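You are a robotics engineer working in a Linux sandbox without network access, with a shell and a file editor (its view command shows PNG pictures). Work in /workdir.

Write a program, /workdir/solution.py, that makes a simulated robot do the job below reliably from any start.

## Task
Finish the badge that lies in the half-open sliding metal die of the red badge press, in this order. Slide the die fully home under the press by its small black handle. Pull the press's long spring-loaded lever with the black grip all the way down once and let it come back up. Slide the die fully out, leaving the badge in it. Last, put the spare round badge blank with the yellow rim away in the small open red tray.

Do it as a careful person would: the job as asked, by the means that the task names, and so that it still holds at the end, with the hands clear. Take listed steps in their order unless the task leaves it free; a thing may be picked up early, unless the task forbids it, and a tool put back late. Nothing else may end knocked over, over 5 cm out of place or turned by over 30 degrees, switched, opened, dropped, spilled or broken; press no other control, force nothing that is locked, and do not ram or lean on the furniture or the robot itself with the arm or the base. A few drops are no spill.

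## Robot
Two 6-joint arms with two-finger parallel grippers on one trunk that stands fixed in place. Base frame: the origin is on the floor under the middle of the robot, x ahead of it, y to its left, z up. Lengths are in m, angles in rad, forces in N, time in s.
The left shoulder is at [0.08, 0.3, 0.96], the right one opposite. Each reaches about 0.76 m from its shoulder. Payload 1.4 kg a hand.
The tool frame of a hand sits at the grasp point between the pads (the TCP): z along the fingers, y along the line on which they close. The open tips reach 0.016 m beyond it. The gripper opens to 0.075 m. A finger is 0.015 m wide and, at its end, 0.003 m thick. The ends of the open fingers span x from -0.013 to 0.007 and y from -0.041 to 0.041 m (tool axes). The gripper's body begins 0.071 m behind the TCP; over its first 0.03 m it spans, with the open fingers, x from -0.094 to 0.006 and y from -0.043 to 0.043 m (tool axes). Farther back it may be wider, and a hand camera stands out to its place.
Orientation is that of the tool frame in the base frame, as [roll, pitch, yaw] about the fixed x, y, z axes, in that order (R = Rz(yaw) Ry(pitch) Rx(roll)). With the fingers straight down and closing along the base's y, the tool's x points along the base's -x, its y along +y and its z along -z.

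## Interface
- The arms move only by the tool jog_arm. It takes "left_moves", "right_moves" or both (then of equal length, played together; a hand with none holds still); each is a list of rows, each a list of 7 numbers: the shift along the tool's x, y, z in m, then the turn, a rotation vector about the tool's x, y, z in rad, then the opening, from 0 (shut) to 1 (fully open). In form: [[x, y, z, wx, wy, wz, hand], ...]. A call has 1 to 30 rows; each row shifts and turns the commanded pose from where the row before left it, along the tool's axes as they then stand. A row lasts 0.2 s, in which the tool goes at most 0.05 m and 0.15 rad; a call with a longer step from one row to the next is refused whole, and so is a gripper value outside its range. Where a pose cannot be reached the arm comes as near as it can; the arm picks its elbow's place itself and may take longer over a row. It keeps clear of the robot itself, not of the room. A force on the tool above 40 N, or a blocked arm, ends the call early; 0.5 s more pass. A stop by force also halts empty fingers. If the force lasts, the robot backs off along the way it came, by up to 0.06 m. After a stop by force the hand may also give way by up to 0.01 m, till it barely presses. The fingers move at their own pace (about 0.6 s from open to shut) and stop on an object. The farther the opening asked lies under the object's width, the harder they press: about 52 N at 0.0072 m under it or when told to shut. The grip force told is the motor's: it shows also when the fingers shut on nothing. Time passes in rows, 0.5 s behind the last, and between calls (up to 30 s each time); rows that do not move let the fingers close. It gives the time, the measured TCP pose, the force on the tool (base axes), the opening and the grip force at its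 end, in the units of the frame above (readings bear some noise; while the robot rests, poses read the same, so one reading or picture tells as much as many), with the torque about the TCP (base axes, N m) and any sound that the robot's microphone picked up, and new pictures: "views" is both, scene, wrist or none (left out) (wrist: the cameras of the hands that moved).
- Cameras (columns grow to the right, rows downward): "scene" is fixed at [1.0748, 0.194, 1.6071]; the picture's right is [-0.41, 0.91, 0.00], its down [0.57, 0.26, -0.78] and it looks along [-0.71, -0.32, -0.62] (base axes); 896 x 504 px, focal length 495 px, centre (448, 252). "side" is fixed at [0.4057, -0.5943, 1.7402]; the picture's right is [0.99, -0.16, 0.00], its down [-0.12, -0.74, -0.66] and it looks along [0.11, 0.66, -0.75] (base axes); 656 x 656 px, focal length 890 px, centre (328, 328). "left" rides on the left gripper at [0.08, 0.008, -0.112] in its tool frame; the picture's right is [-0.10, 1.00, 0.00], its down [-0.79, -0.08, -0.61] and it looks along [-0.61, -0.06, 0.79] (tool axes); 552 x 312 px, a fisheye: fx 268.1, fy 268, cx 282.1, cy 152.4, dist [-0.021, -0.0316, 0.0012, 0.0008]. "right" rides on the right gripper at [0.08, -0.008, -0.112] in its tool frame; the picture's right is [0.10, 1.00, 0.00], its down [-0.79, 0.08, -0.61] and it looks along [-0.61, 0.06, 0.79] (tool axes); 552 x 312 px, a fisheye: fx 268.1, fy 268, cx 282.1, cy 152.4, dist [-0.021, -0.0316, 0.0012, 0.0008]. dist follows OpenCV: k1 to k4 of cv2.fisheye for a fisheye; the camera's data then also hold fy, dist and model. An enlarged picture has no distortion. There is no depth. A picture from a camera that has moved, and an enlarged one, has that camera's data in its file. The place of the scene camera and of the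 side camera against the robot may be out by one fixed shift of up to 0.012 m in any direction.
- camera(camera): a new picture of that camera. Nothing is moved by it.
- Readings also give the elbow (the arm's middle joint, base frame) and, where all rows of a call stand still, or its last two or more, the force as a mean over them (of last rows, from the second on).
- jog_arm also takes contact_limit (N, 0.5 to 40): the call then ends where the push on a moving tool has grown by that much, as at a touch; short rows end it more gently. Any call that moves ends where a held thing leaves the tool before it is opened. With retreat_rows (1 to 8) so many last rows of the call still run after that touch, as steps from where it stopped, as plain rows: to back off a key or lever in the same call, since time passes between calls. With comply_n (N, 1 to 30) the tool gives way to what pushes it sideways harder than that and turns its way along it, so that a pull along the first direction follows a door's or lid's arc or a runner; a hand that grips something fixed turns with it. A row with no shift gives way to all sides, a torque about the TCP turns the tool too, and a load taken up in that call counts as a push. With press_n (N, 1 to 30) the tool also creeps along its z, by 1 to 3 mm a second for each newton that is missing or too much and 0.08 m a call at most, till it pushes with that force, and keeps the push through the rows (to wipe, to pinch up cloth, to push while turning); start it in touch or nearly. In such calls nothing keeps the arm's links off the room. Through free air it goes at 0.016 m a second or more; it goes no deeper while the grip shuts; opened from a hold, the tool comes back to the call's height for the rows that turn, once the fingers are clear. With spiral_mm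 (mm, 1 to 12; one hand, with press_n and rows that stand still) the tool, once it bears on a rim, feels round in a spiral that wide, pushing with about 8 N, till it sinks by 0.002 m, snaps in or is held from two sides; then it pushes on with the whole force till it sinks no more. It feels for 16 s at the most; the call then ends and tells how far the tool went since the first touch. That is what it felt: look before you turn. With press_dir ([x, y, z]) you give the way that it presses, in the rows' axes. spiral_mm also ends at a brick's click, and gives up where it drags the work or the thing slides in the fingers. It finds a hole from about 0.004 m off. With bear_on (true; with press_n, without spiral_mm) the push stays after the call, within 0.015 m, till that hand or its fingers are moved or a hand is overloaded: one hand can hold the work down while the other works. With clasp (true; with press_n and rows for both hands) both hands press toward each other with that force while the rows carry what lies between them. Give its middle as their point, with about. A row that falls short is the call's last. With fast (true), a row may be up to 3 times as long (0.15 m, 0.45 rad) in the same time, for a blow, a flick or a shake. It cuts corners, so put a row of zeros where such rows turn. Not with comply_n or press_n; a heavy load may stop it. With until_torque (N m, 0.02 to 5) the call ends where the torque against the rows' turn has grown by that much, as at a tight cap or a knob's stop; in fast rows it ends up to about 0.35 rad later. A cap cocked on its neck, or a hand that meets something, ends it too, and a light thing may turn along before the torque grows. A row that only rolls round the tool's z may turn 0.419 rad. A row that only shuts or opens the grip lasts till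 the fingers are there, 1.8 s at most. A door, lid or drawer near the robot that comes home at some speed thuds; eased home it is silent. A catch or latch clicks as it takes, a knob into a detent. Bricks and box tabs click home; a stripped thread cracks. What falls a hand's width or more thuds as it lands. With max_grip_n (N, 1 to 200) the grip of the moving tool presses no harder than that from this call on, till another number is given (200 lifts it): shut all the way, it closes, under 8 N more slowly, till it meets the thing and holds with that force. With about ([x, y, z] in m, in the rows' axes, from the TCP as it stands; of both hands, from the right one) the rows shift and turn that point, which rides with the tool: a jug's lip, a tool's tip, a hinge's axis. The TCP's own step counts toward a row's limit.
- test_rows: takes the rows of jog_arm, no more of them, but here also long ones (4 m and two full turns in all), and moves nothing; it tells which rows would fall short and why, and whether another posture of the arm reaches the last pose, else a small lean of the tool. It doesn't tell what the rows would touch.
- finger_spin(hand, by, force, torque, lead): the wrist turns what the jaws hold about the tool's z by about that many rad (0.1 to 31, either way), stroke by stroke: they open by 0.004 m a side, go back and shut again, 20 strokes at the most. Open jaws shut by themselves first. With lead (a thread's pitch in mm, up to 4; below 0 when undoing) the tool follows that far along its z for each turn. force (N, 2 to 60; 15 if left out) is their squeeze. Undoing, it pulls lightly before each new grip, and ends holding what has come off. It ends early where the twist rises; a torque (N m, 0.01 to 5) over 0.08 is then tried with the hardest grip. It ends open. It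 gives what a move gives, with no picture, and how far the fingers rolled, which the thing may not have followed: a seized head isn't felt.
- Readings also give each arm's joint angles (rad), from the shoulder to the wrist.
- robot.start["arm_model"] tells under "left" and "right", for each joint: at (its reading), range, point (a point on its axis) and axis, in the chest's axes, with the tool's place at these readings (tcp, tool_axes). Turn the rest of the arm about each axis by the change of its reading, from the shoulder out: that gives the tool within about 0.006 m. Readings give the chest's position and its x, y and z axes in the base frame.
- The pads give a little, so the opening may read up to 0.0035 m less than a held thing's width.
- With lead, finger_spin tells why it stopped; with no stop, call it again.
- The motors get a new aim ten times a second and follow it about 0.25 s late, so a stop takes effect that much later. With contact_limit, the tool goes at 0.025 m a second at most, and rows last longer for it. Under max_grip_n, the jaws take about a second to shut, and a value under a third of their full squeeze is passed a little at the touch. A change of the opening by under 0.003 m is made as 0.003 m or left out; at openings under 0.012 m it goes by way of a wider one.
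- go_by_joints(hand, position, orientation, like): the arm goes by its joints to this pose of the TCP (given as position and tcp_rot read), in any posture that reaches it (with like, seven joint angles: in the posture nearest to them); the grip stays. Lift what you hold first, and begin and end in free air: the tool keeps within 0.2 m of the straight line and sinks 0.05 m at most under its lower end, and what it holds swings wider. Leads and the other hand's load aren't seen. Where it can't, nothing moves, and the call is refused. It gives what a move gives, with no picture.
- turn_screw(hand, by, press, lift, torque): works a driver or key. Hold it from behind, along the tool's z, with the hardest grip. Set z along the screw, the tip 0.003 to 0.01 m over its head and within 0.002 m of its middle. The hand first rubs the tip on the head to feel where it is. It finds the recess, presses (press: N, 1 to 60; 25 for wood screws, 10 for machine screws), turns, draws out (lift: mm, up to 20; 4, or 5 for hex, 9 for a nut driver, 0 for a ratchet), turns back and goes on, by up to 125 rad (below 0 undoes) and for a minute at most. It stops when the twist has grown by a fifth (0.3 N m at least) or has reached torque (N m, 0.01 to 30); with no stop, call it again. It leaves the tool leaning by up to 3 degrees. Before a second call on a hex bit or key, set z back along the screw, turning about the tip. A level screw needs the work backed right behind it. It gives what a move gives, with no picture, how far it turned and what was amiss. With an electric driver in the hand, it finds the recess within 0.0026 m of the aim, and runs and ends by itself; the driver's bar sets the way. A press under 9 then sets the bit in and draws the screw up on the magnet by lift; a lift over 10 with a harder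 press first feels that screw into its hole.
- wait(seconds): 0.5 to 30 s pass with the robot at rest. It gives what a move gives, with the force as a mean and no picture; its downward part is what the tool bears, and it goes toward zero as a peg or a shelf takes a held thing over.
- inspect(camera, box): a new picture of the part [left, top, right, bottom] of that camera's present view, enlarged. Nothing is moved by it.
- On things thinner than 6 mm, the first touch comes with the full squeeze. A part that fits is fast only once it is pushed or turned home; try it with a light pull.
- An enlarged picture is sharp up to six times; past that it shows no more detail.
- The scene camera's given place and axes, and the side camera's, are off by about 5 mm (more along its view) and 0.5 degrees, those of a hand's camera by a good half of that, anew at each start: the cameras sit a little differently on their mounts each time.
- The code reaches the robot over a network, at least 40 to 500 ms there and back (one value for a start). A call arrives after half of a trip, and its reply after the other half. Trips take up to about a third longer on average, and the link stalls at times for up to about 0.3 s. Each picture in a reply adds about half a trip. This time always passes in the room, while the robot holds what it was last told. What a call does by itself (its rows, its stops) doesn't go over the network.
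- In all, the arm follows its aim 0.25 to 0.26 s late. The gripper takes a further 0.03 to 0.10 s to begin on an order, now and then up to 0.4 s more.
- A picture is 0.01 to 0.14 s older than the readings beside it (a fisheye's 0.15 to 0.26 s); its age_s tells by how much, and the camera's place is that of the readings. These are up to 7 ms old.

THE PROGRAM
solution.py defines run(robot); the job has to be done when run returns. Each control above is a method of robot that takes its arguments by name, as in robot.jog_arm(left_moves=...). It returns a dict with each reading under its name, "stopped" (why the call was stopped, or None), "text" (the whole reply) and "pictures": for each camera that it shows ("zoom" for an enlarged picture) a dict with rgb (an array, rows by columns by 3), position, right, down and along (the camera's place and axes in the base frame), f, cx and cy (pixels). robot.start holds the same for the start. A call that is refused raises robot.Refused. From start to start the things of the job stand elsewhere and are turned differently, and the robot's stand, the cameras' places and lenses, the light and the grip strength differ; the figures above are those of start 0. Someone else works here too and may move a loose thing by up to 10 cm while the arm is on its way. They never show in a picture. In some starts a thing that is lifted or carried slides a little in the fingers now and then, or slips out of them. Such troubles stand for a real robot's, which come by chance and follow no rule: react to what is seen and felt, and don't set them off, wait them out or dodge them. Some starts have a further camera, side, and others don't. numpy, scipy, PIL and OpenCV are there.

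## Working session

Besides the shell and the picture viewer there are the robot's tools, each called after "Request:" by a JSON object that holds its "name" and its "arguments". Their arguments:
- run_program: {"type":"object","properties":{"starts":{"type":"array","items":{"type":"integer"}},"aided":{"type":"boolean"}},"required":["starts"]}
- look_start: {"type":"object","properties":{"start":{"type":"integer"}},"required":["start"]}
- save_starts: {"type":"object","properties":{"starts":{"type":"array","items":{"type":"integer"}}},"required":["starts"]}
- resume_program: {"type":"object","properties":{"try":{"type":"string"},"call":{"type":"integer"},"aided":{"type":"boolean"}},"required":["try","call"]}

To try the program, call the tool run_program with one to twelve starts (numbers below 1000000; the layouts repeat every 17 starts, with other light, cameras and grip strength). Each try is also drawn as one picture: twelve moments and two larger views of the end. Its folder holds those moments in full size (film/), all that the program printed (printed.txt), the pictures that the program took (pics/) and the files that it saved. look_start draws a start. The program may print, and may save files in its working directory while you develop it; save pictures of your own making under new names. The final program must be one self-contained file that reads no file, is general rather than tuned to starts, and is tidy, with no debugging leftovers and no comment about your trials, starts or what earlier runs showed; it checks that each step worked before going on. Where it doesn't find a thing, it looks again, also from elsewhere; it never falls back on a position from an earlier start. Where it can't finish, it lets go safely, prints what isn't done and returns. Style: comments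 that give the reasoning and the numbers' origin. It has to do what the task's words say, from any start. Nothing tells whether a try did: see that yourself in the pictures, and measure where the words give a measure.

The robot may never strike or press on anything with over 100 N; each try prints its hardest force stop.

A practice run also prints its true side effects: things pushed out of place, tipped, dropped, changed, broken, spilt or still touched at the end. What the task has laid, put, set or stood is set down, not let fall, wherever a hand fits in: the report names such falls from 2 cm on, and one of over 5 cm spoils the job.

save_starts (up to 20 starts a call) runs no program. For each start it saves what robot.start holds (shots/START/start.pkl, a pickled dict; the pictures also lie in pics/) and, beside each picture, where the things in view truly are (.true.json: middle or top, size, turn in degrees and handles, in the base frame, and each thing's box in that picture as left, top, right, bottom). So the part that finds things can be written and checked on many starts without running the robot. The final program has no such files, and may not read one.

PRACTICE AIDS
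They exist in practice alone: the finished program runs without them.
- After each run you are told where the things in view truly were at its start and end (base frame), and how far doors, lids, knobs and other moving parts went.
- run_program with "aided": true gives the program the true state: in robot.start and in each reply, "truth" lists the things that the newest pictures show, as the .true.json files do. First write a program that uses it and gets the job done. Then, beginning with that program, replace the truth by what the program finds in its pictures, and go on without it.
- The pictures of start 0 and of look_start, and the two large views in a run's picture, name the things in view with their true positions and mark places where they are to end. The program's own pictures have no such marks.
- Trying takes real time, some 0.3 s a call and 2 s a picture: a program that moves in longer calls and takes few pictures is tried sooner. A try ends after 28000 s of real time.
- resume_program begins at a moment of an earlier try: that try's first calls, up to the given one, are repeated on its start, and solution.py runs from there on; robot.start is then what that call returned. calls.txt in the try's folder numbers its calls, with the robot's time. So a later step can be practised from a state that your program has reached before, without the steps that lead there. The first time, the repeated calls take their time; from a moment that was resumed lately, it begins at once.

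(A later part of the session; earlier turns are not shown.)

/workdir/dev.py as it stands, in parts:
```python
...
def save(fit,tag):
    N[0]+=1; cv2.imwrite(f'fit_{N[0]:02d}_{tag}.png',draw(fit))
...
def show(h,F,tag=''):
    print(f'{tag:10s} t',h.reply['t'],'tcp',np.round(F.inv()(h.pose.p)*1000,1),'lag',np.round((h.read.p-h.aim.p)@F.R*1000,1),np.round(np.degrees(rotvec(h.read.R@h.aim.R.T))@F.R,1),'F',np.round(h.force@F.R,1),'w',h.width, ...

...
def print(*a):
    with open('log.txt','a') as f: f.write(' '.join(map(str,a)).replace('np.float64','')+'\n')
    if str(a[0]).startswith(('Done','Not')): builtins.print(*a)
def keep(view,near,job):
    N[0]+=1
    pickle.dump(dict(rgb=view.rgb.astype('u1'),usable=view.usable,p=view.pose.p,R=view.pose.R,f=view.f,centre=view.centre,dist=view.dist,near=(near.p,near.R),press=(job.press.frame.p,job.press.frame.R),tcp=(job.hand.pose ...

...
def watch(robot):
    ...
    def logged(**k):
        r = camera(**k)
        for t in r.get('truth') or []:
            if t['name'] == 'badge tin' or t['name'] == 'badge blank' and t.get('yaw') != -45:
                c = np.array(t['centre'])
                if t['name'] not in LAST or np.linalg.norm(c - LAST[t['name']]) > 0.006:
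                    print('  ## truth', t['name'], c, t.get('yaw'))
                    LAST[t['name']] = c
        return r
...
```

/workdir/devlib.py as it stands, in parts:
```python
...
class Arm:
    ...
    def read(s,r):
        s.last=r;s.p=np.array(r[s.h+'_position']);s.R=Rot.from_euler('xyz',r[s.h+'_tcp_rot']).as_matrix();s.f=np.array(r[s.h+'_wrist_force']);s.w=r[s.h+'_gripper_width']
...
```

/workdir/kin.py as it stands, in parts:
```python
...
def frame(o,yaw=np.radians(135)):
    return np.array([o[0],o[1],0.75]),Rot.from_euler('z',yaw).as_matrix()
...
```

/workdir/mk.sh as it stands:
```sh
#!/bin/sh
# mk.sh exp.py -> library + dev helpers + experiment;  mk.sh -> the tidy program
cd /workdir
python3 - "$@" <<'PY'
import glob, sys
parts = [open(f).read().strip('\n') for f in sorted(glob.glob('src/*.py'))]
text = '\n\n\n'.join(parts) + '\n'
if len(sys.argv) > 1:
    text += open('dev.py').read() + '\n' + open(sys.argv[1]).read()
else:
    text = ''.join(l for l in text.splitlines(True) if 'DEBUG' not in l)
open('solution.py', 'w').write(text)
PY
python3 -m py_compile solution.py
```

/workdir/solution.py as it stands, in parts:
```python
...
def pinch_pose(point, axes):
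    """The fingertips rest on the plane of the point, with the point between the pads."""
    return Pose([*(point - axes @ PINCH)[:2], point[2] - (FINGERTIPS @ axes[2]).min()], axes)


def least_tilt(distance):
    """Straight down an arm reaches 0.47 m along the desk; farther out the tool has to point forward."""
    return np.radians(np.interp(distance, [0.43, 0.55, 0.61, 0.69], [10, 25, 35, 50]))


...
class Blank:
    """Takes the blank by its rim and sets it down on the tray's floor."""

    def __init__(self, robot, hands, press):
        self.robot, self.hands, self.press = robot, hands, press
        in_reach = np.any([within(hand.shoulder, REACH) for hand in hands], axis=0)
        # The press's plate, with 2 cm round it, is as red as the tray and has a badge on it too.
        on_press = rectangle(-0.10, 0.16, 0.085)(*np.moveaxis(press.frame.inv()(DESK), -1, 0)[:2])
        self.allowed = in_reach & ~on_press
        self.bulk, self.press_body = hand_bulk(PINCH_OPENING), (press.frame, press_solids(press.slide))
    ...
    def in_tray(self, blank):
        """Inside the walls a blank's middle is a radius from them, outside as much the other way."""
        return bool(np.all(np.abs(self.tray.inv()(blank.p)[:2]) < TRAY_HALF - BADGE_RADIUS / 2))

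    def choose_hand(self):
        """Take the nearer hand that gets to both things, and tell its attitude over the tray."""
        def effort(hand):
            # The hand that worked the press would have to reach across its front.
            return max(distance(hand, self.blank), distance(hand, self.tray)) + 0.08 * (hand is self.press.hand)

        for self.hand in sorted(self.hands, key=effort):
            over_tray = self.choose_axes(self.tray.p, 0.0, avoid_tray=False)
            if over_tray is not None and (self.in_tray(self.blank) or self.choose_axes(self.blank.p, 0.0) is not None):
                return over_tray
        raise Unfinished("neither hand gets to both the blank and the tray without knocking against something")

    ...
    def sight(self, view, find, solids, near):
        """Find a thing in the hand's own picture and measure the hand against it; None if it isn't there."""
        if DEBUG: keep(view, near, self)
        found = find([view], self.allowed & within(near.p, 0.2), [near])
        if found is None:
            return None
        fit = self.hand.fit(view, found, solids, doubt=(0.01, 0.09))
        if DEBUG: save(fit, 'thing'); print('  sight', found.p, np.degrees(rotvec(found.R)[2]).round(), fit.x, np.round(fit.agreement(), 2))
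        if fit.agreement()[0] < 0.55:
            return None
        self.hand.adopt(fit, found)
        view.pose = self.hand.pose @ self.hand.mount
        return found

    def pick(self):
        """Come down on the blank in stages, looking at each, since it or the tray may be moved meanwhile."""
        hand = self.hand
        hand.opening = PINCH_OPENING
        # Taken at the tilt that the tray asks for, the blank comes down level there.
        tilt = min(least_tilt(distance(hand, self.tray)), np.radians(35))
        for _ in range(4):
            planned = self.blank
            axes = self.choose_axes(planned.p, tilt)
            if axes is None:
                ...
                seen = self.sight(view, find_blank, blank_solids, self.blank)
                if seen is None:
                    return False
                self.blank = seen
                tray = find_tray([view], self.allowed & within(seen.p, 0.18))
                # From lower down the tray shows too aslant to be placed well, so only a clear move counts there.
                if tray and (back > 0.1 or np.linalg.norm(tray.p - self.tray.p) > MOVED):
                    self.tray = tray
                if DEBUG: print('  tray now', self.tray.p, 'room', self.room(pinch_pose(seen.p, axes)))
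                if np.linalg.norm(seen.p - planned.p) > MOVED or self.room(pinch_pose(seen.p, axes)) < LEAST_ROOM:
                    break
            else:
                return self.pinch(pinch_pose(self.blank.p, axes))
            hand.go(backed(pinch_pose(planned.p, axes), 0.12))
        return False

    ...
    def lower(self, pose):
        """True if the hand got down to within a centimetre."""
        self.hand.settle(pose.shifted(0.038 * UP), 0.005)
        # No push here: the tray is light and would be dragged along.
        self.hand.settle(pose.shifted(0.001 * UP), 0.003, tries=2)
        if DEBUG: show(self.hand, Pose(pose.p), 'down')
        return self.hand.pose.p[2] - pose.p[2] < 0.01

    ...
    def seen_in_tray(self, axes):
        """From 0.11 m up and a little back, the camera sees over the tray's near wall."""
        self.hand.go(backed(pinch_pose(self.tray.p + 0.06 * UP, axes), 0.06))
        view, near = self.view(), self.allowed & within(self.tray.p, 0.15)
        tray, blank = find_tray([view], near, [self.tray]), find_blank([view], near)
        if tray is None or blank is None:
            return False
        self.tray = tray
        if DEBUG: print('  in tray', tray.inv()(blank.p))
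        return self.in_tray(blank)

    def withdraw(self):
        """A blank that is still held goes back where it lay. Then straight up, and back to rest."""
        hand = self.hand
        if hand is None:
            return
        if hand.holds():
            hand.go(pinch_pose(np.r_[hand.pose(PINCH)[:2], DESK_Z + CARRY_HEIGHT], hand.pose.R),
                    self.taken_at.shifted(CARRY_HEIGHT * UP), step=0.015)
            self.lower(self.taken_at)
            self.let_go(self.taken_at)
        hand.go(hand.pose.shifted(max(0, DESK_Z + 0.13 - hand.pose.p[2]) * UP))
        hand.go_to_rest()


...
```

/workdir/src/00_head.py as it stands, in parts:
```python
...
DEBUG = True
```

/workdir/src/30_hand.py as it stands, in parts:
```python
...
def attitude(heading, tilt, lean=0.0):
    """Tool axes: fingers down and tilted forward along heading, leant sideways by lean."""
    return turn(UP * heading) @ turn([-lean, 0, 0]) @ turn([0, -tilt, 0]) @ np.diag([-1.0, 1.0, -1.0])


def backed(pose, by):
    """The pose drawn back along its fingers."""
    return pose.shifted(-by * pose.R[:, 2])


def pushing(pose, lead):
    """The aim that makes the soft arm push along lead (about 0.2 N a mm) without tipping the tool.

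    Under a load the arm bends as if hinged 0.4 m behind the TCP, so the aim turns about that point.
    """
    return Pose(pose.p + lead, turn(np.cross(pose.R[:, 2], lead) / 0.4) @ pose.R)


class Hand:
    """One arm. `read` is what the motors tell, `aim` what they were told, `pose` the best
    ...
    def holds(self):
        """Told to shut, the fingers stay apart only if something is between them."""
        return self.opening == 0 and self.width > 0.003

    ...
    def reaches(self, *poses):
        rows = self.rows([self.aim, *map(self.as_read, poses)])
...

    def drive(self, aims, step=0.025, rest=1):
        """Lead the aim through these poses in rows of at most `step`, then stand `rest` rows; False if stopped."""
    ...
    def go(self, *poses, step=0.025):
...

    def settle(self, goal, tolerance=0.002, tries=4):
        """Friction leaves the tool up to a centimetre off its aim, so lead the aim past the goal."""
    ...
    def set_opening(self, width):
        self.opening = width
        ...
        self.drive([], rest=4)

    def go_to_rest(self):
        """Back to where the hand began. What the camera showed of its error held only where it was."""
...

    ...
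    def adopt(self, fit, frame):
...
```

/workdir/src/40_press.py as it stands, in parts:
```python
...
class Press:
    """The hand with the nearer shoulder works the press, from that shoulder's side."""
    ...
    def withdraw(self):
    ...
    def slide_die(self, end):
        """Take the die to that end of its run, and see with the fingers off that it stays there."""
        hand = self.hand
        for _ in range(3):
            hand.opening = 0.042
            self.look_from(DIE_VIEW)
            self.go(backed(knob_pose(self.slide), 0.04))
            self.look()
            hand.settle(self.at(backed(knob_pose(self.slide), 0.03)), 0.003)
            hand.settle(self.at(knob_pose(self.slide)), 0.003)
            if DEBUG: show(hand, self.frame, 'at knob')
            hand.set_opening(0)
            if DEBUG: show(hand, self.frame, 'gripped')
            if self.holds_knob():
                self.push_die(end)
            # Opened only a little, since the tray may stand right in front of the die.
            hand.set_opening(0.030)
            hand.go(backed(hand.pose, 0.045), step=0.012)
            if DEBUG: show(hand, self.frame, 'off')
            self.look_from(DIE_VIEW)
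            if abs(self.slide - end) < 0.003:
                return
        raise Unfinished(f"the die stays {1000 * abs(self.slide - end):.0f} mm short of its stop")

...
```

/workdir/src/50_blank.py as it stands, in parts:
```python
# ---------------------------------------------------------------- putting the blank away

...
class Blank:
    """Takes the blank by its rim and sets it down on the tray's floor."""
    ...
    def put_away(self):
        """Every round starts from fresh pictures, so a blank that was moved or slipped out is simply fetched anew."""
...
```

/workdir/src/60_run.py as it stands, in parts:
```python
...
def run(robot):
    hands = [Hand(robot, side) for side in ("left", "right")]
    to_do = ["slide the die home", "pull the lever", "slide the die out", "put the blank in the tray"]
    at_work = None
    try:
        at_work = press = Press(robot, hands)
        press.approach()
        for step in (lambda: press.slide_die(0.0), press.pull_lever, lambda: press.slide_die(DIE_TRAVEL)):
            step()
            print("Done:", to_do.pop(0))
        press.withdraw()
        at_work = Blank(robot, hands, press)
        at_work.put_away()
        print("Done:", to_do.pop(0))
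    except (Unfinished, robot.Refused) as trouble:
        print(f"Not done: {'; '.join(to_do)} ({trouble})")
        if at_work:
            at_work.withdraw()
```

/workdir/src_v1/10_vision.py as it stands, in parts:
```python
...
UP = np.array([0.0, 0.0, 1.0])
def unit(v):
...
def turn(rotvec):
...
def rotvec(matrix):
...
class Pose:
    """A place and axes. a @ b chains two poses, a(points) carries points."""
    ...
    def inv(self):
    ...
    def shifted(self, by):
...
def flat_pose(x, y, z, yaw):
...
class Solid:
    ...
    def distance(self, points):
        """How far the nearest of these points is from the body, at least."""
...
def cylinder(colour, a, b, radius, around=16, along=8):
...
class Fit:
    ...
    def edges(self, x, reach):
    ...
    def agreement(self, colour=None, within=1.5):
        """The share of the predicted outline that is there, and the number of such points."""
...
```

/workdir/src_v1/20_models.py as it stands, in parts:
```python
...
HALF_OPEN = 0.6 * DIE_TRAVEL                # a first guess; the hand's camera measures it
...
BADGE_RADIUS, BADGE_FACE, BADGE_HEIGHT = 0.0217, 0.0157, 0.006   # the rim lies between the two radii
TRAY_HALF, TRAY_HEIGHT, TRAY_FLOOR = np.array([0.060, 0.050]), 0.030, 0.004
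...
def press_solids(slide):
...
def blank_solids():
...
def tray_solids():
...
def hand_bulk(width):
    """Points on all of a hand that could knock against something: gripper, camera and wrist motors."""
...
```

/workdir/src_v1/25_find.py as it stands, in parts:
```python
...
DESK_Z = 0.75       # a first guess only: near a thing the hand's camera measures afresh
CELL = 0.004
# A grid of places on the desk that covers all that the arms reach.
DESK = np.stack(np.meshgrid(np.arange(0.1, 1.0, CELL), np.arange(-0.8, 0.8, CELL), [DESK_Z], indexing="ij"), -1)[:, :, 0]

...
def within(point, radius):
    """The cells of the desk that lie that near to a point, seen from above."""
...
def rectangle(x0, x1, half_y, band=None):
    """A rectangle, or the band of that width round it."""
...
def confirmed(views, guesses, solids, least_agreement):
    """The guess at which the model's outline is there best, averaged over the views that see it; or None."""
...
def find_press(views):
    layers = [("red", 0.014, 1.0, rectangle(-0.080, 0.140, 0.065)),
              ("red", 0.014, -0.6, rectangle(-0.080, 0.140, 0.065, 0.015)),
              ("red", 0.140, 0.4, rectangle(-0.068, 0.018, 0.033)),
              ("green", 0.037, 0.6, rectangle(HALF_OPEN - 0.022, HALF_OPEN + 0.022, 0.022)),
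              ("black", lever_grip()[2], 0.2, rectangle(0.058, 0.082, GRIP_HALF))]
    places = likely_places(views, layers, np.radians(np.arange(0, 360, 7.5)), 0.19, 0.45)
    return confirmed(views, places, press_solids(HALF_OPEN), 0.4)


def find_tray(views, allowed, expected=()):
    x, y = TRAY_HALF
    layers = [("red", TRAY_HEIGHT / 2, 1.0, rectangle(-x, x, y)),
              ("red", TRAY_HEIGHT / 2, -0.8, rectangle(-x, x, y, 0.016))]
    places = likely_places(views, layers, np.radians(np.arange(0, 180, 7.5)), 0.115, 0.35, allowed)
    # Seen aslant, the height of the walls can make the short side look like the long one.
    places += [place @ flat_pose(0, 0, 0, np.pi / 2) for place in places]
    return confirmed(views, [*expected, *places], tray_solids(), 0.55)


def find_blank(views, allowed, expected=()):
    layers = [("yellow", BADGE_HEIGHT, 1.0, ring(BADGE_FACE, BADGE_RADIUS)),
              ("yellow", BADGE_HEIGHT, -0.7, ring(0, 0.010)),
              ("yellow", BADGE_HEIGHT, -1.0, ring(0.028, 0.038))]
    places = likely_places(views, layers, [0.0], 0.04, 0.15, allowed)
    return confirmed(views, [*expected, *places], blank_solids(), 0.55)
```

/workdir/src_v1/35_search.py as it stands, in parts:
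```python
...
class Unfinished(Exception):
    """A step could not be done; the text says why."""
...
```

```bash
cd /workdir && for s in 23 26; do grep -E 'found|!!|axes|Done' runs/017_start$s/log.txt | cut -c1-170; echo; done; head -12 runs/017_start23/log.txt | cut -c1-120
cat > exp.py <<'EOF'
# Injected faults, blank step only: the fixed cameras are blind, the first estimates are 10 cm off, the blank is dropped.
_search, _fixed = search, fixed_views
def run(robot):
    global search, fixed_views
    watch(robot)
    hands = [Hand(robot, side) for side in ("left", "right")]
    b = [t for t in robot.start['truth'] if t['name'] == 'badge blank' and t['yaw'] != -45][0]['centre']
    mode = {0.354: 'off', 0.391: 'drop', 0.459: 'blind', 0.465: 'off2', 0.479: 'drop2'}[round(b[0], 3)]
    print('MODE', mode)
    if mode == 'blind':
        fixed_views = lambda robot: []
    press = Press(robot, hands)
    if mode.startswith('off'):
        shift = {'the blank': [-0.03, 0.095, 0], 'the tray': [-0.07, 0.07, 0]} if mode == 'off' else {'the blank': [-0.1, 0, 0], 'the tray': [-0.02, 0.1, 0]}
        def search(robot, hs, find, what):
            return _search(robot, hs, find, what).shifted(shift.pop(what, [0, 0, 0]))
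    job = Blank(robot, hands, press)
    if mode.startswith('drop'):
        sight, count = job.sight, [0]
        def dropping(view, find, solids, near):
            r = sight(view, find, solids, near)
            if find is find_tray and count[0] < 2:
                count[0] += 1
                h = job.hand
                print('DROP'); h.set_opening(0.06); h.set_opening(0)
            return r
        job.sight = dropping
    try:
        job.put_away(); print('Done: blank')
    except Unfinished as e:
        print('Not done', e); job.withdraw()
EOF
./mk.sh exp.py
```

```text
found the press [ 0.7031 -0.2136  0.75  ] 135.40908862971318
Done: slide the die home
  !! 80.7 heard: thud
Done: pull the lever
Done: slide the die out
found the tray [ 0.5976 -0.0059  0.75  ] 127.1868798179792
found the blank [0.4239 0.0851 0.75  ] -0.08446848378342886
  axes left cost 0.03 room 0.038 tilt 35.0 heading -31.0
  axes left cost 0.0 room 0.044 tilt 10.0 heading -32.0
  axes left cost 0.03 room 0.073 tilt 35.0 heading -32.0
  axes left cost 0.03 room 0.061 tilt 35.0 heading -38.0
  axes left cost 0.01 room 0.053 tilt 35.0 heading -28.0
Done: put the blank in the tray

found the press [ 0.6684 -0.1897  0.75  ] 135.22470618652702
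Done: slide the die home
  !! 51.4 heard: thud
Done: pull the lever
Done: slide the die out
found the tray [ 0.4321 -0.0077  0.75  ] 117.44264692494116
found the blank [0.2977 0.2075 0.75  ] 0.5700011395605249
  axes left cost 0.09 room 0.073 tilt 20.0 heading -41.0
  axes left cost 0.0 room 0.092 tilt 10.0 heading -23.0
  axes left cost 0.08 room 0.092 tilt 10.0 heading -23.0
  axes left cost 0.09 room 0.073 tilt 20.0 heading -41.0
Done: put the blank in the tray

  ## truth badge blank [0.414 0.1   0.753] -89.0
  ## truth badge tin [0.595 0.013 0.765] 128.0
   cand [ 0.952 -0.624] 45.0 [0.1]
   cand [ 0.852 -0.728] -135.0 [0.19]
   cand [ 0.724 -0.796] 45.0 [0.16]
   cand [ 0.952 -0.624] 45.0 [0.12]
   cand [ 0.852 -0.728] -135.0 [0.19]
   cand [ 0.724 -0.796] 45.0 [0.16]
  mount left [-0.0008  0.002   0.0034  0.0013 -0.0003 -0.0019] ((0.8518518518518519), 69)
  mount right [ 0.001  -0.0008 -0.0004  0.0014 -0.0002 -0.0007] ((0.8024691358024691), 65)
   cand [ 0.688 -0.2  ] 135.0 [0.77, 0.62]
   cand [ 0.996 -0.656] -60.0 [0.37, 0.01]
```

Request:
{"name": "run_program", "arguments": {"starts": [68,67,71,69,73], "aided": true}}

```text
start 68: the program ran to its end; ended at 66 s after 41 calls; force stops 0; side effects: badge press lever was not taken as far as it goes; picture: runs/018_start68/film.png
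truly, at the start (base frame, m): badge die middle [0.657, -0.176, 0.773], slid to 0.05 (shut 0.0, open 0.085); badge press lever middle [0.66, -0.179, 1.045], turned to -0.0 degrees (shut 0.0, open 60.0); badge blank middle [0.354, 0.036, 0.753], turned -168.0 degrees; badge tin middle [0.542, 0.03, 0.765], turned 110.0 degrees; badge blank middle [0.655, 0.344, 0.753], turned -45.0 degrees; badge blank middle [0.661, -0.18, 0.784], turned -45.0 degrees; press ram middle [0.697, -0.216, 0.828], slid to 0.0 (shut -0.001, open 0.022); half deck middle [0.718, 0.153, 0.756], turned -139.0 degrees; half deck middle [0.824, 0.259, 0.756], turned -131.0 degrees
truly, at the end (base frame, m): badge die middle [0.657, -0.176, 0.773], slid to 0.05 (shut 0.0, open 0.085); badge press lever middle [0.66, -0.179, 1.045], turned to -0.0 degrees (shut 0.0, open 60.0); badge blank middle [0.542, 0.032, 0.757], turned -153.0 degrees; badge tin middle [0.542, 0.03, 0.765], turned 110.0 degrees; badge blank middle [0.655, 0.344, 0.753], turned -45.0 degrees; badge blank middle [0.661, -0.18, 0.784], turned -45.0 degrees; press ram middle [0.697, -0.216, 0.828], slid to 0.0 (shut -0.001, open 0.022); half deck middle [0.718, 0.153, 0.756], turned -139.0 degrees; half deck middle [0.824, 0.259, 0.756], turned -131.0 degrees
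truly, parts that move: badge die slides from 0 (shut) to 85 (open) mm: 50 at the start, 50 to 50 on the way, 50 at the end; badge press lever turns from 0 (shut) to 60 (open) degrees: -0 at the start, -0 to -0 on the way, -0 at the end; press ram slides from -1 (shut) to 22 (open) mm: 0 at the start, 0 to 0 on the way, 0 at the end; night drawer slides from 0 (shut) to 270 (open) mm: 0 at the start, 0 to 0 on the way, 0 at the end; card shuffler run button slides from 0 (shut) to 3 (open) mm: -0 at the start, -0 to -0 on the way, -0 at the end; shuffler drawer slides from 0 (shut) to 105 (open) mm: 0 at the start, 0 to 0 on the way, 0 at the end; card shuffler battery cover turns from 0 (shut) to 110 (open) degrees: -0 at the start, -0 to -0 on the way, -0 at the end
Done: blank

start 67: the program ran to its end; ended at 39 s after 36 calls; force stops 0; side effects: badge press lever was not taken as far as it goes; picture: runs/018_start67/film.png
truly, at the start (base frame, m): badge die middle [0.622, -0.141, 0.773], slid to 0.05 (shut 0.0, open 0.085); badge press lever middle [0.624, -0.144, 1.045], turned to -0.0 degrees (shut 0.0, open 60.0); badge blank middle [0.391, 0.132, 0.753], turned -65.0 degrees; badge tin middle [0.443, -0.008, 0.765], turned 75.0 degrees; badge blank middle [0.547, 0.307, 0.753], turned -45.0 degrees; badge blank middle [0.626, -0.145, 0.784], turned -45.0 degrees; press ram middle [0.661, -0.18, 0.828], slid to 0.0 (shut -0.001, open 0.022); half deck middle [0.611, 0.116, 0.756], turned -139.0 degrees; half deck middle [0.717, 0.222, 0.756], turned -131.0 degrees; night drawer middle [0.553, 0.182, 0.489], slid to 0.0 (shut 0.0, open 0.27)
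truly, at the end (base frame, m): badge die middle [0.622, -0.141, 0.773], slid to 0.05 (shut 0.0, open 0.085); badge press lever middle [0.624, -0.144, 1.045], turned to -0.0 degrees (shut 0.0, open 60.0); badge blank middle [0.402, 0.031, 0.783], turned -50.0 degrees; badge tin middle [0.443, -0.008, 0.765], turned 75.0 degrees; badge blank middle [0.547, 0.307, 0.753], turned -45.0 degrees; badge blank middle [0.626, -0.145, 0.784], turned -45.0 degrees; press ram middle [0.661, -0.18, 0.828], slid to 0.0 (shut -0.001, open 0.022); half deck middle [0.611, 0.116, 0.756], turned -139.0 degrees; half deck middle [0.717, 0.222, 0.756], turned -131.0 degrees; night drawer middle [0.553, 0.182, 0.489], slid to 0.0 (shut 0.0, open 0.27)
truly, parts that move: badge die slides from 0 (shut) to 85 (open) mm: 50 at the start, 50 to 50 on the way, 50 at the end; badge press lever turns from 0 (shut) to 60 (open) degrees: -0 at the start, -0 to -0 on the way, -0 at the end; press ram slides from -1 (shut) to 22 (open) mm: 0 at the start, 0 to 0 on the way, 0 at the end; night drawer slides from 0 (shut) to 270 (open) mm: 0 at the start, 0 to 0 on the way, 0 at the end; card shuffler run button slides from 0 (shut) to 3 (open) mm: -0 at the start, -0 to -0 on the way, -0 at the end; shuffler drawer slides from 0 (shut) to 105 (open) mm: 0 at the start, 0 to 0 on the way, 0 at the end; card shuffler battery cover turns from 0 (shut) to 110 (open) degrees: -0 at the start, -0 to -0 on the way, -0 at the end
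Not done neither hand gets to both the blank and the tray without knocking against something

start 71: the program ran to its end; ended at 83 s after 45 calls; force stops 0; side effects: badge press lever was not taken as far as it goes; picture: runs/018_start71/film.png
truly, at the start (base frame, m): badge die middle [0.657, -0.106, 0.773], slid to 0.05 (shut 0.0, open 0.085); badge press lever middle [0.66, -0.108, 1.045], turned to -0.0 degrees (shut 0.0, open 60.0); badge blank middle [0.459, 0.247, 0.753], turned -157.0 degrees; badge tin middle [0.482, 0.011, 0.765], turned -22.0 degrees; badge blank middle [0.565, 0.425, 0.753], turned -45.0 degrees; half deck middle [0.629, 0.234, 0.756], turned -139.0 degrees; badge blank middle [0.661, -0.11, 0.784], turned -45.0 degrees; press ram middle [0.697, -0.145, 0.828], slid to 0.0 (shut -0.001, open 0.022); half deck middle [0.735, 0.34, 0.756], turned -131.0 degrees
truly, at the end (base frame, m): badge die middle [0.657, -0.106, 0.773], slid to 0.05 (shut 0.0, open 0.085); badge press lever middle [0.66, -0.108, 1.045], turned to -0.0 degrees (shut 0.0, open 60.0); badge blank middle [0.481, 0.012, 0.757], turned 177.0 degrees; badge tin middle [0.481, 0.011, 0.765], turned -21.0 degrees; badge blank middle [0.565, 0.425, 0.753], turned -45.0 degrees; half deck middle [0.629, 0.234, 0.756], turned -139.0 degrees; badge blank middle [0.661, -0.11, 0.784], turned -45.0 degrees; press ram middle [0.697, -0.145, 0.828], slid to 0.0 (shut -0.001, open 0.022); half deck middle [0.735, 0.34, 0.756], turned -131.0 degrees; night drawer middle [0.589, 0.218, 0.489], slid to 0.0 (shut 0.0, open 0.27)
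truly, parts that move: badge die slides from 0 (shut) to 85 (open) mm: 50 at the start, 50 to 50 on the way, 50 at the end; badge press lever turns from 0 (shut) to 60 (open) degrees: -0 at the start, -0 to -0 on the way, -0 at the end; press ram slides from -1 (shut) to 22 (open) mm: 0 at the start, 0 to 0 on the way, 0 at the end; night drawer slides from 0 (shut) to 270 (open) mm: 0 at the start, 0 to 0 on the way, 0 at the end; card shuffler run button slides from 0 (shut) to 3 (open) mm: -0 at the start, -0 to -0 on the way, -0 at the end; shuffler drawer slides from 0 (shut) to 105 (open) mm: 0 at the start, 0 to 0 on the way, 0 at the end; card shuffler battery cover turns from 0 (shut) to 110 (open) degrees: -0 at the start, -0 to -0 on the way, -0 at the end
Done: blank

start 69: the program ran to its end; ended at 63 s after 41 calls; force stops 0; side effects: badge press lever was not taken as far as it goes; picture: runs/018_start69/film.png
truly, at the start (base frame, m): badge die middle [0.657, -0.106, 0.773], slid to 0.05 (shut 0.0, open 0.085); badge press lever middle [0.66, -0.108, 1.045], turned to -0.0 degrees (shut 0.0, open 60.0); badge blank middle [0.465, 0.059, 0.753], turned 150.0 degrees; badge tin middle [0.586, 0.105, 0.765], turned -79.0 degrees; badge blank middle [0.655, 0.334, 0.753], turned -45.0 degrees; badge blank middle [0.661, -0.11, 0.784], turned -45.0 degrees; press ram middle [0.697, -0.145, 0.828], slid to 0.0 (shut -0.001, open 0.022); half deck middle [0.719, 0.144, 0.756], turned -139.0 degrees; night drawer middle [0.589, 0.218, 0.489], slid to 0.0 (shut 0.0, open 0.27)
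truly, at the end (base frame, m): badge die middle [0.657, -0.106, 0.773], slid to 0.05 (shut 0.0, open 0.085); badge press lever middle [0.66, -0.108, 1.045], turned to -0.0 degrees (shut 0.0, open 60.0); badge blank middle [0.589, 0.107, 0.757], turned 163.0 degrees; badge tin middle [0.586, 0.105, 0.765], turned -79.0 degrees; badge blank middle [0.655, 0.334, 0.753], turned -45.0 degrees; badge blank middle [0.661, -0.11, 0.784], turned -45.0 degrees; press ram middle [0.697, -0.145, 0.828], slid to 0.0 (shut -0.001, open 0.022); half deck middle [0.719, 0.144, 0.756], turned -139.0 degrees; night drawer middle [0.589, 0.218, 0.489], slid to 0.0 (shut 0.0, open 0.27); half deck middle [0.825, 0.25, 0.756], turned -131.0 degrees
truly, parts that move: badge die slides from 0 (shut) to 85 (open) mm: 50 at the start, 50 to 50 on the way, 50 at the end; badge press lever turns from 0 (shut) to 60 (open) degrees: -0 at the start, -0 to -0 on the way, -0 at the end; press ram slides from -1 (shut) to 22 (open) mm: 0 at the start, 0 to 0 on the way, 0 at the end; night drawer slides from 0 (shut) to 270 (open) mm: 0 at the start, 0 to 0 on the way, 0 at the end; card shuffler run button slides from 0 (shut) to 3 (open) mm: -0 at the start, -0 to -0 on the way, -0 at the end; shuffler drawer slides from 0 (shut) to 105 (open) mm: 0 at the start, 0 to 0 on the way, 0 at the end; card shuffler battery cover turns from 0 (shut) to 110 (open) degrees: -0 at the start, -0 to -0 on the way, -0 at the end
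Done: blank

start 73: the program ran to its end; ended at 158 s after 130 calls; force stops 0; side effects: badge press lever was not taken as far as it goes; badge blank was let fall 3 cm into its place; picture: runs/018_start73/film.png
truly, at the start (base frame, m): badge die middle [0.657, -0.176, 0.773], slid to 0.05 (shut 0.0, open 0.085); badge press lever middle [0.66, -0.179, 1.045], turned to -0.0 degrees (shut 0.0, open 60.0); badge blank middle [0.479, -0.052, 0.753], turned -124.0 degrees; badge tin middle [0.568, 0.128, 0.765], turned 73.0 degrees; badge blank middle [0.645, 0.274, 0.753], turned -45.0 degrees; badge blank middle [0.661, -0.18, 0.784], turned -45.0 degrees; press ram middle [0.697, -0.216, 0.828], slid to 0.0 (shut -0.001, open 0.022); half deck middle [0.709, 0.083, 0.756], turned -139.0 degrees; half deck middle [0.815, 0.19, 0.756], turned -131.0 degrees
truly, at the end (base frame, m): badge die middle [0.657, -0.176, 0.773], slid to 0.05 (shut 0.0, open 0.085); badge press lever middle [0.66, -0.179, 1.045], turned to -0.0 degrees (shut 0.0, open 60.0); badge blank middle [0.51, 0.153, 0.769], turned -100.0 degrees; badge tin middle [0.568, 0.128, 0.765], turned 73.0 degrees; badge blank middle [0.645, 0.274, 0.753], turned -45.0 degrees; badge blank middle [0.661, -0.18, 0.784], turned -45.0 degrees; press ram middle [0.697, -0.216, 0.828], slid to 0.0 (shut -0.001, open 0.022); half deck middle [0.709, 0.083, 0.756], turned -139.0 degrees; half deck middle [0.815, 0.19, 0.756], turned -131.0 degrees
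truly, parts that move: badge die slides from 0 (shut) to 85 (open) mm: 50 at the start, 50 to 50 on the way, 50 at the end; badge press lever turns from 0 (shut) to 60 (open) degrees: -0 at the start, -0 to -0 on the way, -0 at the end; press ram slides from -1 (shut) to 22 (open) mm: 0 at the start, 0 to 0 on the way, 0 at the end; night drawer slides from 0 (shut) to 270 (open) mm: 0 at the start, 0 to 0 on the way, 0 at the end; card shuffler run button slides from 0 (shut) to 3 (open) mm: -0 at the start, -0 to -0 on the way, -0 at the end; shuffler drawer slides from 0 (shut) to 105 (open) mm: 0 at the start, 0 to 0 on the way, 0 at the end; card shuffler battery cover turns from 0 (shut) to 110 (open) degrees: -0 at the start, -0 to -0 on the way, -0 at the end; counting coin bank zero button slides from 0 (shut) to 3 (open) mm: -0 at the start, -0 to -0 on the way, -0 at the end
Not done the blank would not stay in the fingers or in the tray
```

```bash
cd /workdir && sed -n '/DROP/,$p' runs/018_start73/log.txt | grep -E 'DROP|##|found|sight|closed|!!' | cut -c1-150 | head -16; ls runs/018_start73/pics | tail -8; ls runs/018_start67/pics | tail -3; python3 - <<'EOF'
import glob,cv2,numpy as np
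a=sorted(glob.glob('/workdir/runs/018_start73/pics/*left.png'))[-1]; b=sorted(glob.glob('/workdir/runs/018_start73/pics/*side.png'))[-1]; c=sorted(glob.glob('/workdir/runs/018_start67/pics/*side.png'))[-1]
def crop(f):
    im=cv2.imread(f).astype(float); b,g,r=im.transpose(2,0,1); y=cv2.GaussianBlur(((g-b>70)&(abs(r-g)<50)).astype('f4'),(0,0),8)*(cv2.GaussianBlur(((r-g>60)).astype('f4'),(0,0),20)); j,i=np.unravel_index(y.argmax(),y.shape)
    return cv2.resize(cv2.getRectSubPix(im.astype('u1'),(156,156),(float(i),float(j))),(312,312),interpolation=cv2.INTER_CUBIC)
cv2.imwrite('/tmp/m.png',np.hstack([cv2.imread(a),crop(b),crop(c)]))
EOF
```

```text
DROP
  ## truth badge blank [0.485 0.147 0.753] -103.0
found the tray [0.5563 0.1266 0.75  ] 73.20720819348409
found the blank [0.4721 0.1516 0.75  ] -0.1052985543218947
  sight [0.4866 0.1437 0.75  ] -0.0 [ 0.0001 -0.0007 -0.004   0.0675  0.0562 -0.0052] [  0.98 110.  ]
  sight [0.4855 0.1431 0.75  ] -0.0 [ 0.0004  0.0004 -0.003   0.0128 -0.0114  0.0025] [  1. 112.]
  sight [0.4849 0.1423 0.75  ] -0.0 [ 0.0002  0.0003 -0.0009  0.0033 -0.0056  0.0009] [  0.96 108.  ]
closed     t 60.8 tcp [ 6.1 -0.5  1. ] lag [ 4.  -0.2  9.1] [-0.2 -1.5  0.2] F [-3.2 -0.5  4.4] w 0.0419 
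  ## truth badge blank [0.512 0.153 0.8  ] -101.0
  sight [0.5702 0.1272 0.75  ] 76.0 [ 0.0004 -0.0003 -0.0004 -0.0094  0.0014  0.0012] [ 0.96 44.  ]
DROP
  ## truth badge blank [0.51  0.153 0.769] -100.0
found the tray [0.5523 0.1283 0.75  ] 72.92871683004002
found the blank [0.5444 0.1518 0.75  ] 0.011172648152115277
found the tray [0.557  0.1262 0.75  ] 73.16197387226786
found the blank [0.5482 0.1512 0.75  ] 0.011792864340665963
138_side.json
138_side.png
139_left.json
139_left.png
140_right.json
140_right.png
146_left.json
146_left.png
036_scene.png
037_side.json
037_side.png
```

View /tmp/m.png

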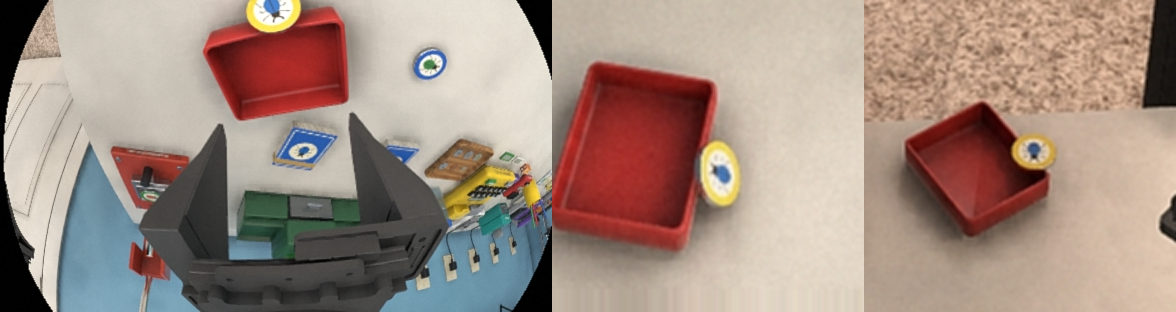

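```bash
cd /workdir && cat > src/50_blank.py <<'EOF'
# ---------------------------------------------------------------- putting the blank away

FINGERTIPS = np.array([[0.006, 0.0, 0.0165], [-0.006, 0.0, 0.0165]])    # the two edges of the fingers' ends
PINCH = np.array([0.001, 0.0, 0.0135])      # the middle of the part of the pads that a flat thing touches
PINCH_OPENING = 0.064                       # 10 mm of room on either side of the blank
CARRY_HEIGHT = TRAY_HEIGHT + 0.016          # over the tray's wall by more than the arm sags
REACH = 0.72                                # from a shoulder along the desk, with the tool tilted far
LEAST_ROOM = 0.003                          # about what the hand's camera errs by, close up
MOVED = 0.04                                # more than the fixed cameras err by


def pinch_pose(point, axes):
    """The fingertips rest on the plane of the point, with the point between the pads."""
    return Pose([*(point - axes @ PINCH)[:2], point[2] - (FINGERTIPS @ axes[2]).min()], axes)


def least_tilt(out):
    """Straight down an arm reaches 0.47 m along the desk; farther out the tool has to point forward."""
    return np.radians(np.interp(out, [0.43, 0.55, 0.61, 0.69], [10, 25, 35, 50]))


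def apart(a, b):
    """The distance of two points, seen from above."""
    return np.linalg.norm((a - b)[:2])


def leaning_places(tray):
    """A blank that slips out over a wall may end leaning on it from outside, at some 50 degrees."""
    lean = np.radians(50)
    out, up = TRAY_HEIGHT / np.tan(lean) - BADGE_RADIUS * np.cos(lean), BADGE_RADIUS * np.sin(lean)
    return [tray @ flat_pose(0, 0, 0, wall * np.pi / 2) @ Pose([half + out, along, up], turn([0, lean, 0]))
            for wall, half in enumerate(np.tile(TRAY_HALF, 2)) for along in np.linspace(-0.04, 0.04, 5)]


class Blank:
    """Takes the blank by its rim and sets it down on the tray's floor."""

    def __init__(self, robot, hands, press):
        self.robot, self.hands, self.press = robot, hands, press
        in_reach = np.any([within(hand.shoulder, REACH) for hand in hands], axis=0)
        # The press's plate, with 2 cm round it, is as red as the tray and has a badge on it too.
        on_press = rectangle(-0.10, 0.16, 0.085)(*np.moveaxis(press.frame.inv()(DESK), -1, 0)[:2])
        self.allowed = in_reach & ~on_press
        self.bulk, self.press_solids = hand_bulk(PINCH_OPENING), press_solids(press.slide)
        self.hand = self.blank = self.tray = self.taken_at = None

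    def put_away(self):
        """Every round starts from fresh pictures, so a blank that was moved or slipped out is fetched anew."""
        for _ in range(6):
            self.tray = self.search_tray(self.hands)
            self.blank = self.search_blank()
            over_tray = self.choose_hand()
            put = self.in_tray(self.blank) or (self.pick() and self.place())
            done = put and self.seen_in_tray(over_tray)
            self.withdraw()
            if done:
                return
        raise Unfinished("the blank could not be picked up, or is not seen to lie in the tray")

    def search_tray(self, free_hands):
        return search(self.robot, free_hands, lambda views: find_tray(views, self.allowed), "the tray")

    def search_blank(self):
        leaning = leaning_places(self.tray) if self.taken_at else []
        return search(self.robot, self.hands, lambda views: find_blank(views, self.allowed, leaning), "the blank")

    def in_tray(self, blank):
        """Inside the walls a blank's middle is a radius from them, outside as much the other way."""
        return bool(np.all(np.abs(self.tray.inv()(blank.p)[:2]) < TRAY_HALF - BADGE_RADIUS / 2))

    def choose_hand(self):
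        """Take the nearer hand that gets to both things, and tell its attitude over the tray."""
        def effort(hand):
            # The hand that worked the press would have to reach across its front.
            farthest = max(apart(hand.shoulder, thing.p) for thing in (self.blank, self.tray))
            return farthest + 0.08 * (hand is self.press.hand)

        for self.hand in sorted(self.hands, key=effort):
            over_tray = self.choose_axes(self.tray, 0.0)
            if over_tray is not None and self.choose_axes(self.blank, 0.0) is not None:
                return over_tray
        raise Unfinished("neither hand gets to both the blank and the tray without knocking against the press")

    def room(self, pose, frame, solids):
        """How near the hand comes to these solids on its way in along the fingers."""
        points = frame.inv()(np.vstack([backed(pose, by)(self.bulk) for by in (0, 0.04, 0.10)]))
        return min(solid.distance(points) for solid in solids)

    def tray_room(self, thing, axes):
        return np.inf if thing is self.tray else self.room(pinch_pose(thing.p, axes), self.tray, tray_solids())

    def choose_axes(self, thing, wanted_tilt):
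        """Of the attitudes in which the arm reaches the thing, the plainest that keeps 3 cm of room; or None."""
        out = (thing.p - self.hand.shoulder)[:2]
        least = least_tilt(np.linalg.norm(out))
        options = []
        for swerve in np.radians(np.arange(-90, 91, 15)):
            for tilt in np.radians([-20, -10, 0, 10, 20, 25, 30, 35, 40, 45, 50]):
                axes = attitude(np.arctan2(out[1], out[0]) + swerve, tilt)
                pose = pinch_pose(thing.p, axes)
                room = self.room(pose, self.press.frame, self.press_solids)
                # The press must not be touched; the light tray would only give way a little.
                if room > LEAST_ROOM:
                    cost = 0.5 * abs(swerve) + abs(tilt - max(wanted_tilt, least)) + 3 * max(0, least - tilt)
                    cost += 60 * max(0, 0.03 - min(room, self.tray_room(thing, axes)))
                    # The fingers have to close in the blank's own plane, also where it leans.
                    options.append((cost + 10 * abs(axes[:, 1] @ thing.R[:, 2]), pose))
        for cost, pose in sorted(options, key=lambda option: option[0]):
            # The camera's corrections and the push on the desk take the aim up to 15 mm farther or nearer.
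            beside = [pose.shifted([*by * unit(out), -0.012]) for by in (0.015, -0.015)]
            if self.hand.reaches(backed(pose, 0.12), backed(pose, 0.05), pose, *beside):
                if DEBUG: print('  axes', self.hand.side, 'cost', round(cost, 2), 'room', round(self.tray_room(thing, pose.R), 3), 'tilt', np.degrees(np.arccos(-pose.R[2, 2])).round(), 'heading', np.degrees(np.arctan2(-pose.R[1, 0], -pose.R[0, 0])).round())
                return pose.R
        return None

    def view(self):
        # A held blank, with 4 mm to spare, lies about level round the pinch.
        up = 0.007 * self.hand.pose.R[2]
        held = [cylinder(None, PINCH - up, PINCH + up, BADGE_RADIUS + 0.004)] if self.hand.holds() else []
        return self.hand.view(held)

    def sight(self, view, find, solids, near):
        """Find a thing in the hand's own picture and measure the hand against it; None if it isn't there."""
        if DEBUG: keep(view, near, self)
        found = find([view], self.allowed & within(near.p, 0.2), [near])
        if found is None:
            return None
        fit = self.hand.fit(view, found, solids, doubt=(0.01, 0.09))
        if DEBUG: save(fit, 'thing'); print('  sight', found.p, np.degrees(rotvec(found.R)).round(), fit.x, np.round(fit.agreement(), 2))
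        if fit.agreement()[0] < LEAST_AGREEMENT:
            return None
        self.hand.adopt(fit, found)
        view.pose = self.hand.pose @ self.hand.mount
        return found

    def pick(self):
        """Come down on the blank in stages, looking at each, since it or the tray may be moved meanwhile."""
        hand = self.hand
        hand.opening = PINCH_OPENING
        # Taken at the tilt that the tray asks for, the blank comes down level there.
        tilt = min(least_tilt(apart(hand.shoulder, self.tray.p)), np.radians(35))
        for _ in range(4):
            planned, axes = self.blank, self.choose_axes(self.blank, tilt)
            if axes is None:
                return False
            least_room = min(LEAST_ROOM, self.tray_room(planned, axes) - 2 * LEAST_ROOM)
            for back in (0.12, 0.055, 0.025):
                hand.go(backed(pinch_pose(self.blank.p, axes), back))
                if DEBUG: show(hand, Pose(self.blank.p), 'above')
                view = self.view()
                seen = self.sight(view, find_blank, blank_solids, self.blank)
                if seen is None:
                    return False
                self.blank, tray = seen, find_tray([view], self.allowed & within(seen.p, 0.18))
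                # From lower down the tray shows too aslant to be placed well, so only a clear move counts there.
                if tray and (back > 0.1 or apart(tray.p, self.tray.p) > MOVED):
                    self.tray = tray
                if DEBUG: print('  tray now', self.tray.p, 'room', self.tray_room(seen, axes))
                if apart(seen.p, planned.p) > MOVED or self.tray_room(seen, axes) < least_room:
                    break
            else:
                return self.pinch(pinch_pose(self.blank.p, axes))
            hand.go(backed(pinch_pose(planned.p, axes), 0.12))
        return False

    def pinch(self, pose):
        hand, self.taken_at = self.hand, pose
        hand.settle(pose.shifted(0.012 * UP))
        if DEBUG: show(hand, Pose(pose.p), 'low')
        # The rim is only 6 mm high, so the fingertips go down till they lean lightly on the desk.
        hand.drive([pushing(hand.aim, (pose.p[2] - hand.pose.p[2] - 0.002) * UP)], step=0.006, rest=2)
        for _ in range(3):
            before = hand.pose.p[2]
            hand.drive([pushing(hand.aim, -0.004 * UP)], rest=2)
            if before - hand.pose.p[2] < 0.001:
                break
        if DEBUG: show(hand, Pose(pose.p), 'touch')
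        hand.set_opening(0)
        if DEBUG: show(hand, Pose(pose.p), 'closed')
        # The pads give, so across the middle the opening reads up to 3.5 mm under the blank's 44 mm.
        if not 0.038 < hand.width < 0.047:
            hand.set_opening(PINCH_OPENING)
            return False
        hand.go(pose.shifted(CARRY_HEIGHT * UP), step=0.012)
        if DEBUG: show(hand, Pose(pose.p), 'lifted')
        return hand.holds()

    def place(self):
        """Carry the blank low, so that a slip does no harm, and stop to look only over the tray's middle."""
        hand = self.hand
        tilt = np.arccos(-hand.pose.R[2, 2])
        for _ in range(5):
            planned, axes = self.tray, self.choose_axes(self.tray, tilt)
            if axes is None:
                return False
            hand.go(pinch_pose(planned.p + CARRY_HEIGHT * UP, axes))
            if DEBUG: show(hand, Pose(self.tray.p), 'carry')
            if not hand.holds():
                return False
            seen = self.sight(self.view(), find_tray, tray_solids, planned)
            self.tray = seen or self.search_tray([other for other in self.hands if other is not hand])
            # The open fingers have about a centimetre to spare in the tray; from farther off, look again.
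            if seen and apart(seen.p, hand.pose(PINCH)) < 0.015:
                floor = pinch_pose(seen.p + TRAY_FLOOR * UP, axes)
                if not self.lower(floor):
                    return False
                self.let_go(floor)
                return True
        return False

    def lower(self, pose):
        """True if the hand got down to within a centimetre."""
        self.hand.settle(pose.shifted(0.038 * UP), 0.004)
        # No push here: the tray is light and would be dragged along.
        self.hand.settle(pose.shifted(0.001 * UP), 0.003, tries=2)
        if DEBUG: show(self.hand, Pose(pose.p), 'down')
        return self.hand.pose.p[2] - pose.p[2] < 0.01

    def let_go(self, pose):
        # 6 mm a side frees the blank and keeps the fingers off the tray's walls.
        self.hand.set_opening(2 * BADGE_RADIUS + 0.012)
        self.hand.go(pose.shifted(0.05 * UP), step=0.012)

    def seen_in_tray(self, axes):
        """From 0.11 m up and a little back, the camera sees over the tray's near wall."""
        self.hand.go(backed(pinch_pose(self.tray.p + 0.06 * UP, axes), 0.06))
        view, near = self.view(), self.allowed & within(self.tray.p, 0.15)
        tray, blank = find_tray([view], near, [self.tray]), find_blank([view], near)
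        if tray is None or blank is None:
            return False
        self.tray = tray
        if DEBUG: print('  in tray', tray.inv()(blank.p))
        return self.in_tray(blank)

    def withdraw(self):
        """A blank that is still held goes back where it lay. Then straight up, and back to rest."""
        hand = self.hand
        if hand is None:
            return
        if hand.holds():
            hand.go(pinch_pose(np.r_[hand.pose(PINCH)[:2], DESK_Z + CARRY_HEIGHT], hand.pose.R),
                    self.taken_at.shifted(CARRY_HEIGHT * UP))
            self.lower(self.taken_at)
            self.let_go(self.taken_at)
        hand.go(hand.pose.shifted(max(0, DESK_Z + 0.13 - hand.pose.p[2]) * UP))
        hand.go_to_rest()
EOF
python3 - <<'EOF'
def sub(path, old, new):
    s = open(path).read()
    assert s.count(old) == 1, (path, old, s.count(old))
    open(path, 'w').write(s.replace(old, new))
p='/workdir/src/25_find.py'
sub(p,"CELL = 0.004\n","CELL = 0.004\nLEAST_AGREEMENT = 0.55      # more than half of a thing's outline has to be there\n")
sub(p,"tray_solids(), 0.55)","tray_solids(), LEAST_AGREEMENT)")
sub(p,"blank_solids(), 0.55)","blank_solids(), LEAST_AGREEMENT)")
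sub(p,"    return confirmed(views, places, press_solids(HALF_OPEN), 0.4)","    # Less will do for the press: it is large, and its chrome blurs some of its edges.\n    return confirmed(views, places, press_solids(HALF_OPEN), 0.4)")
EOF
cat > exp.py <<'EOF'
# Injected faults, blank step only: the blank is dropped over the tray's wall.
def run(robot):
    watch(robot)
    hands = [Hand(robot, side) for side in ("left", "right")]
    b = [t for t in robot.start['truth'] if t['name'] == 'badge blank' and t['yaw'] != -45][0]['centre']
    job = Blank(robot, hands, Press(robot, hands))
    place, count = job.place, [0]
    def dropping():
        h = job.hand
        if count[0] < 2:
            count[0] += 1
            loc = job.tray.inv()(h.pose(PINCH)); k = int(np.argmax(np.abs(loc[:2]) / TRAY_HALF))
            q = np.zeros(3); q[k] = np.sign(loc[k]) * (TRAY_HALF[k] + (0.006 if count[0] == 1 else -0.008)); q[1 - k] = np.clip(loc[1 - k], -0.02, 0.02)
            h.go(pinch_pose(job.tray(q) + CARRY_HEIGHT * UP, h.pose.R)); h.settle(pinch_pose(job.tray(q) + CARRY_HEIGHT * UP, h.pose.R))
            print('DROP'); h.set_opening(0.06); h.set_opening(0)
            return False
        return place()
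    job.place = dropping
    try:
        job.put_away(); print('Done: blank')
    except Unfinished as e:
        print('Not done', e); job.withdraw()
EOF
./mk.sh exp.py
```

```text
(no output)
```

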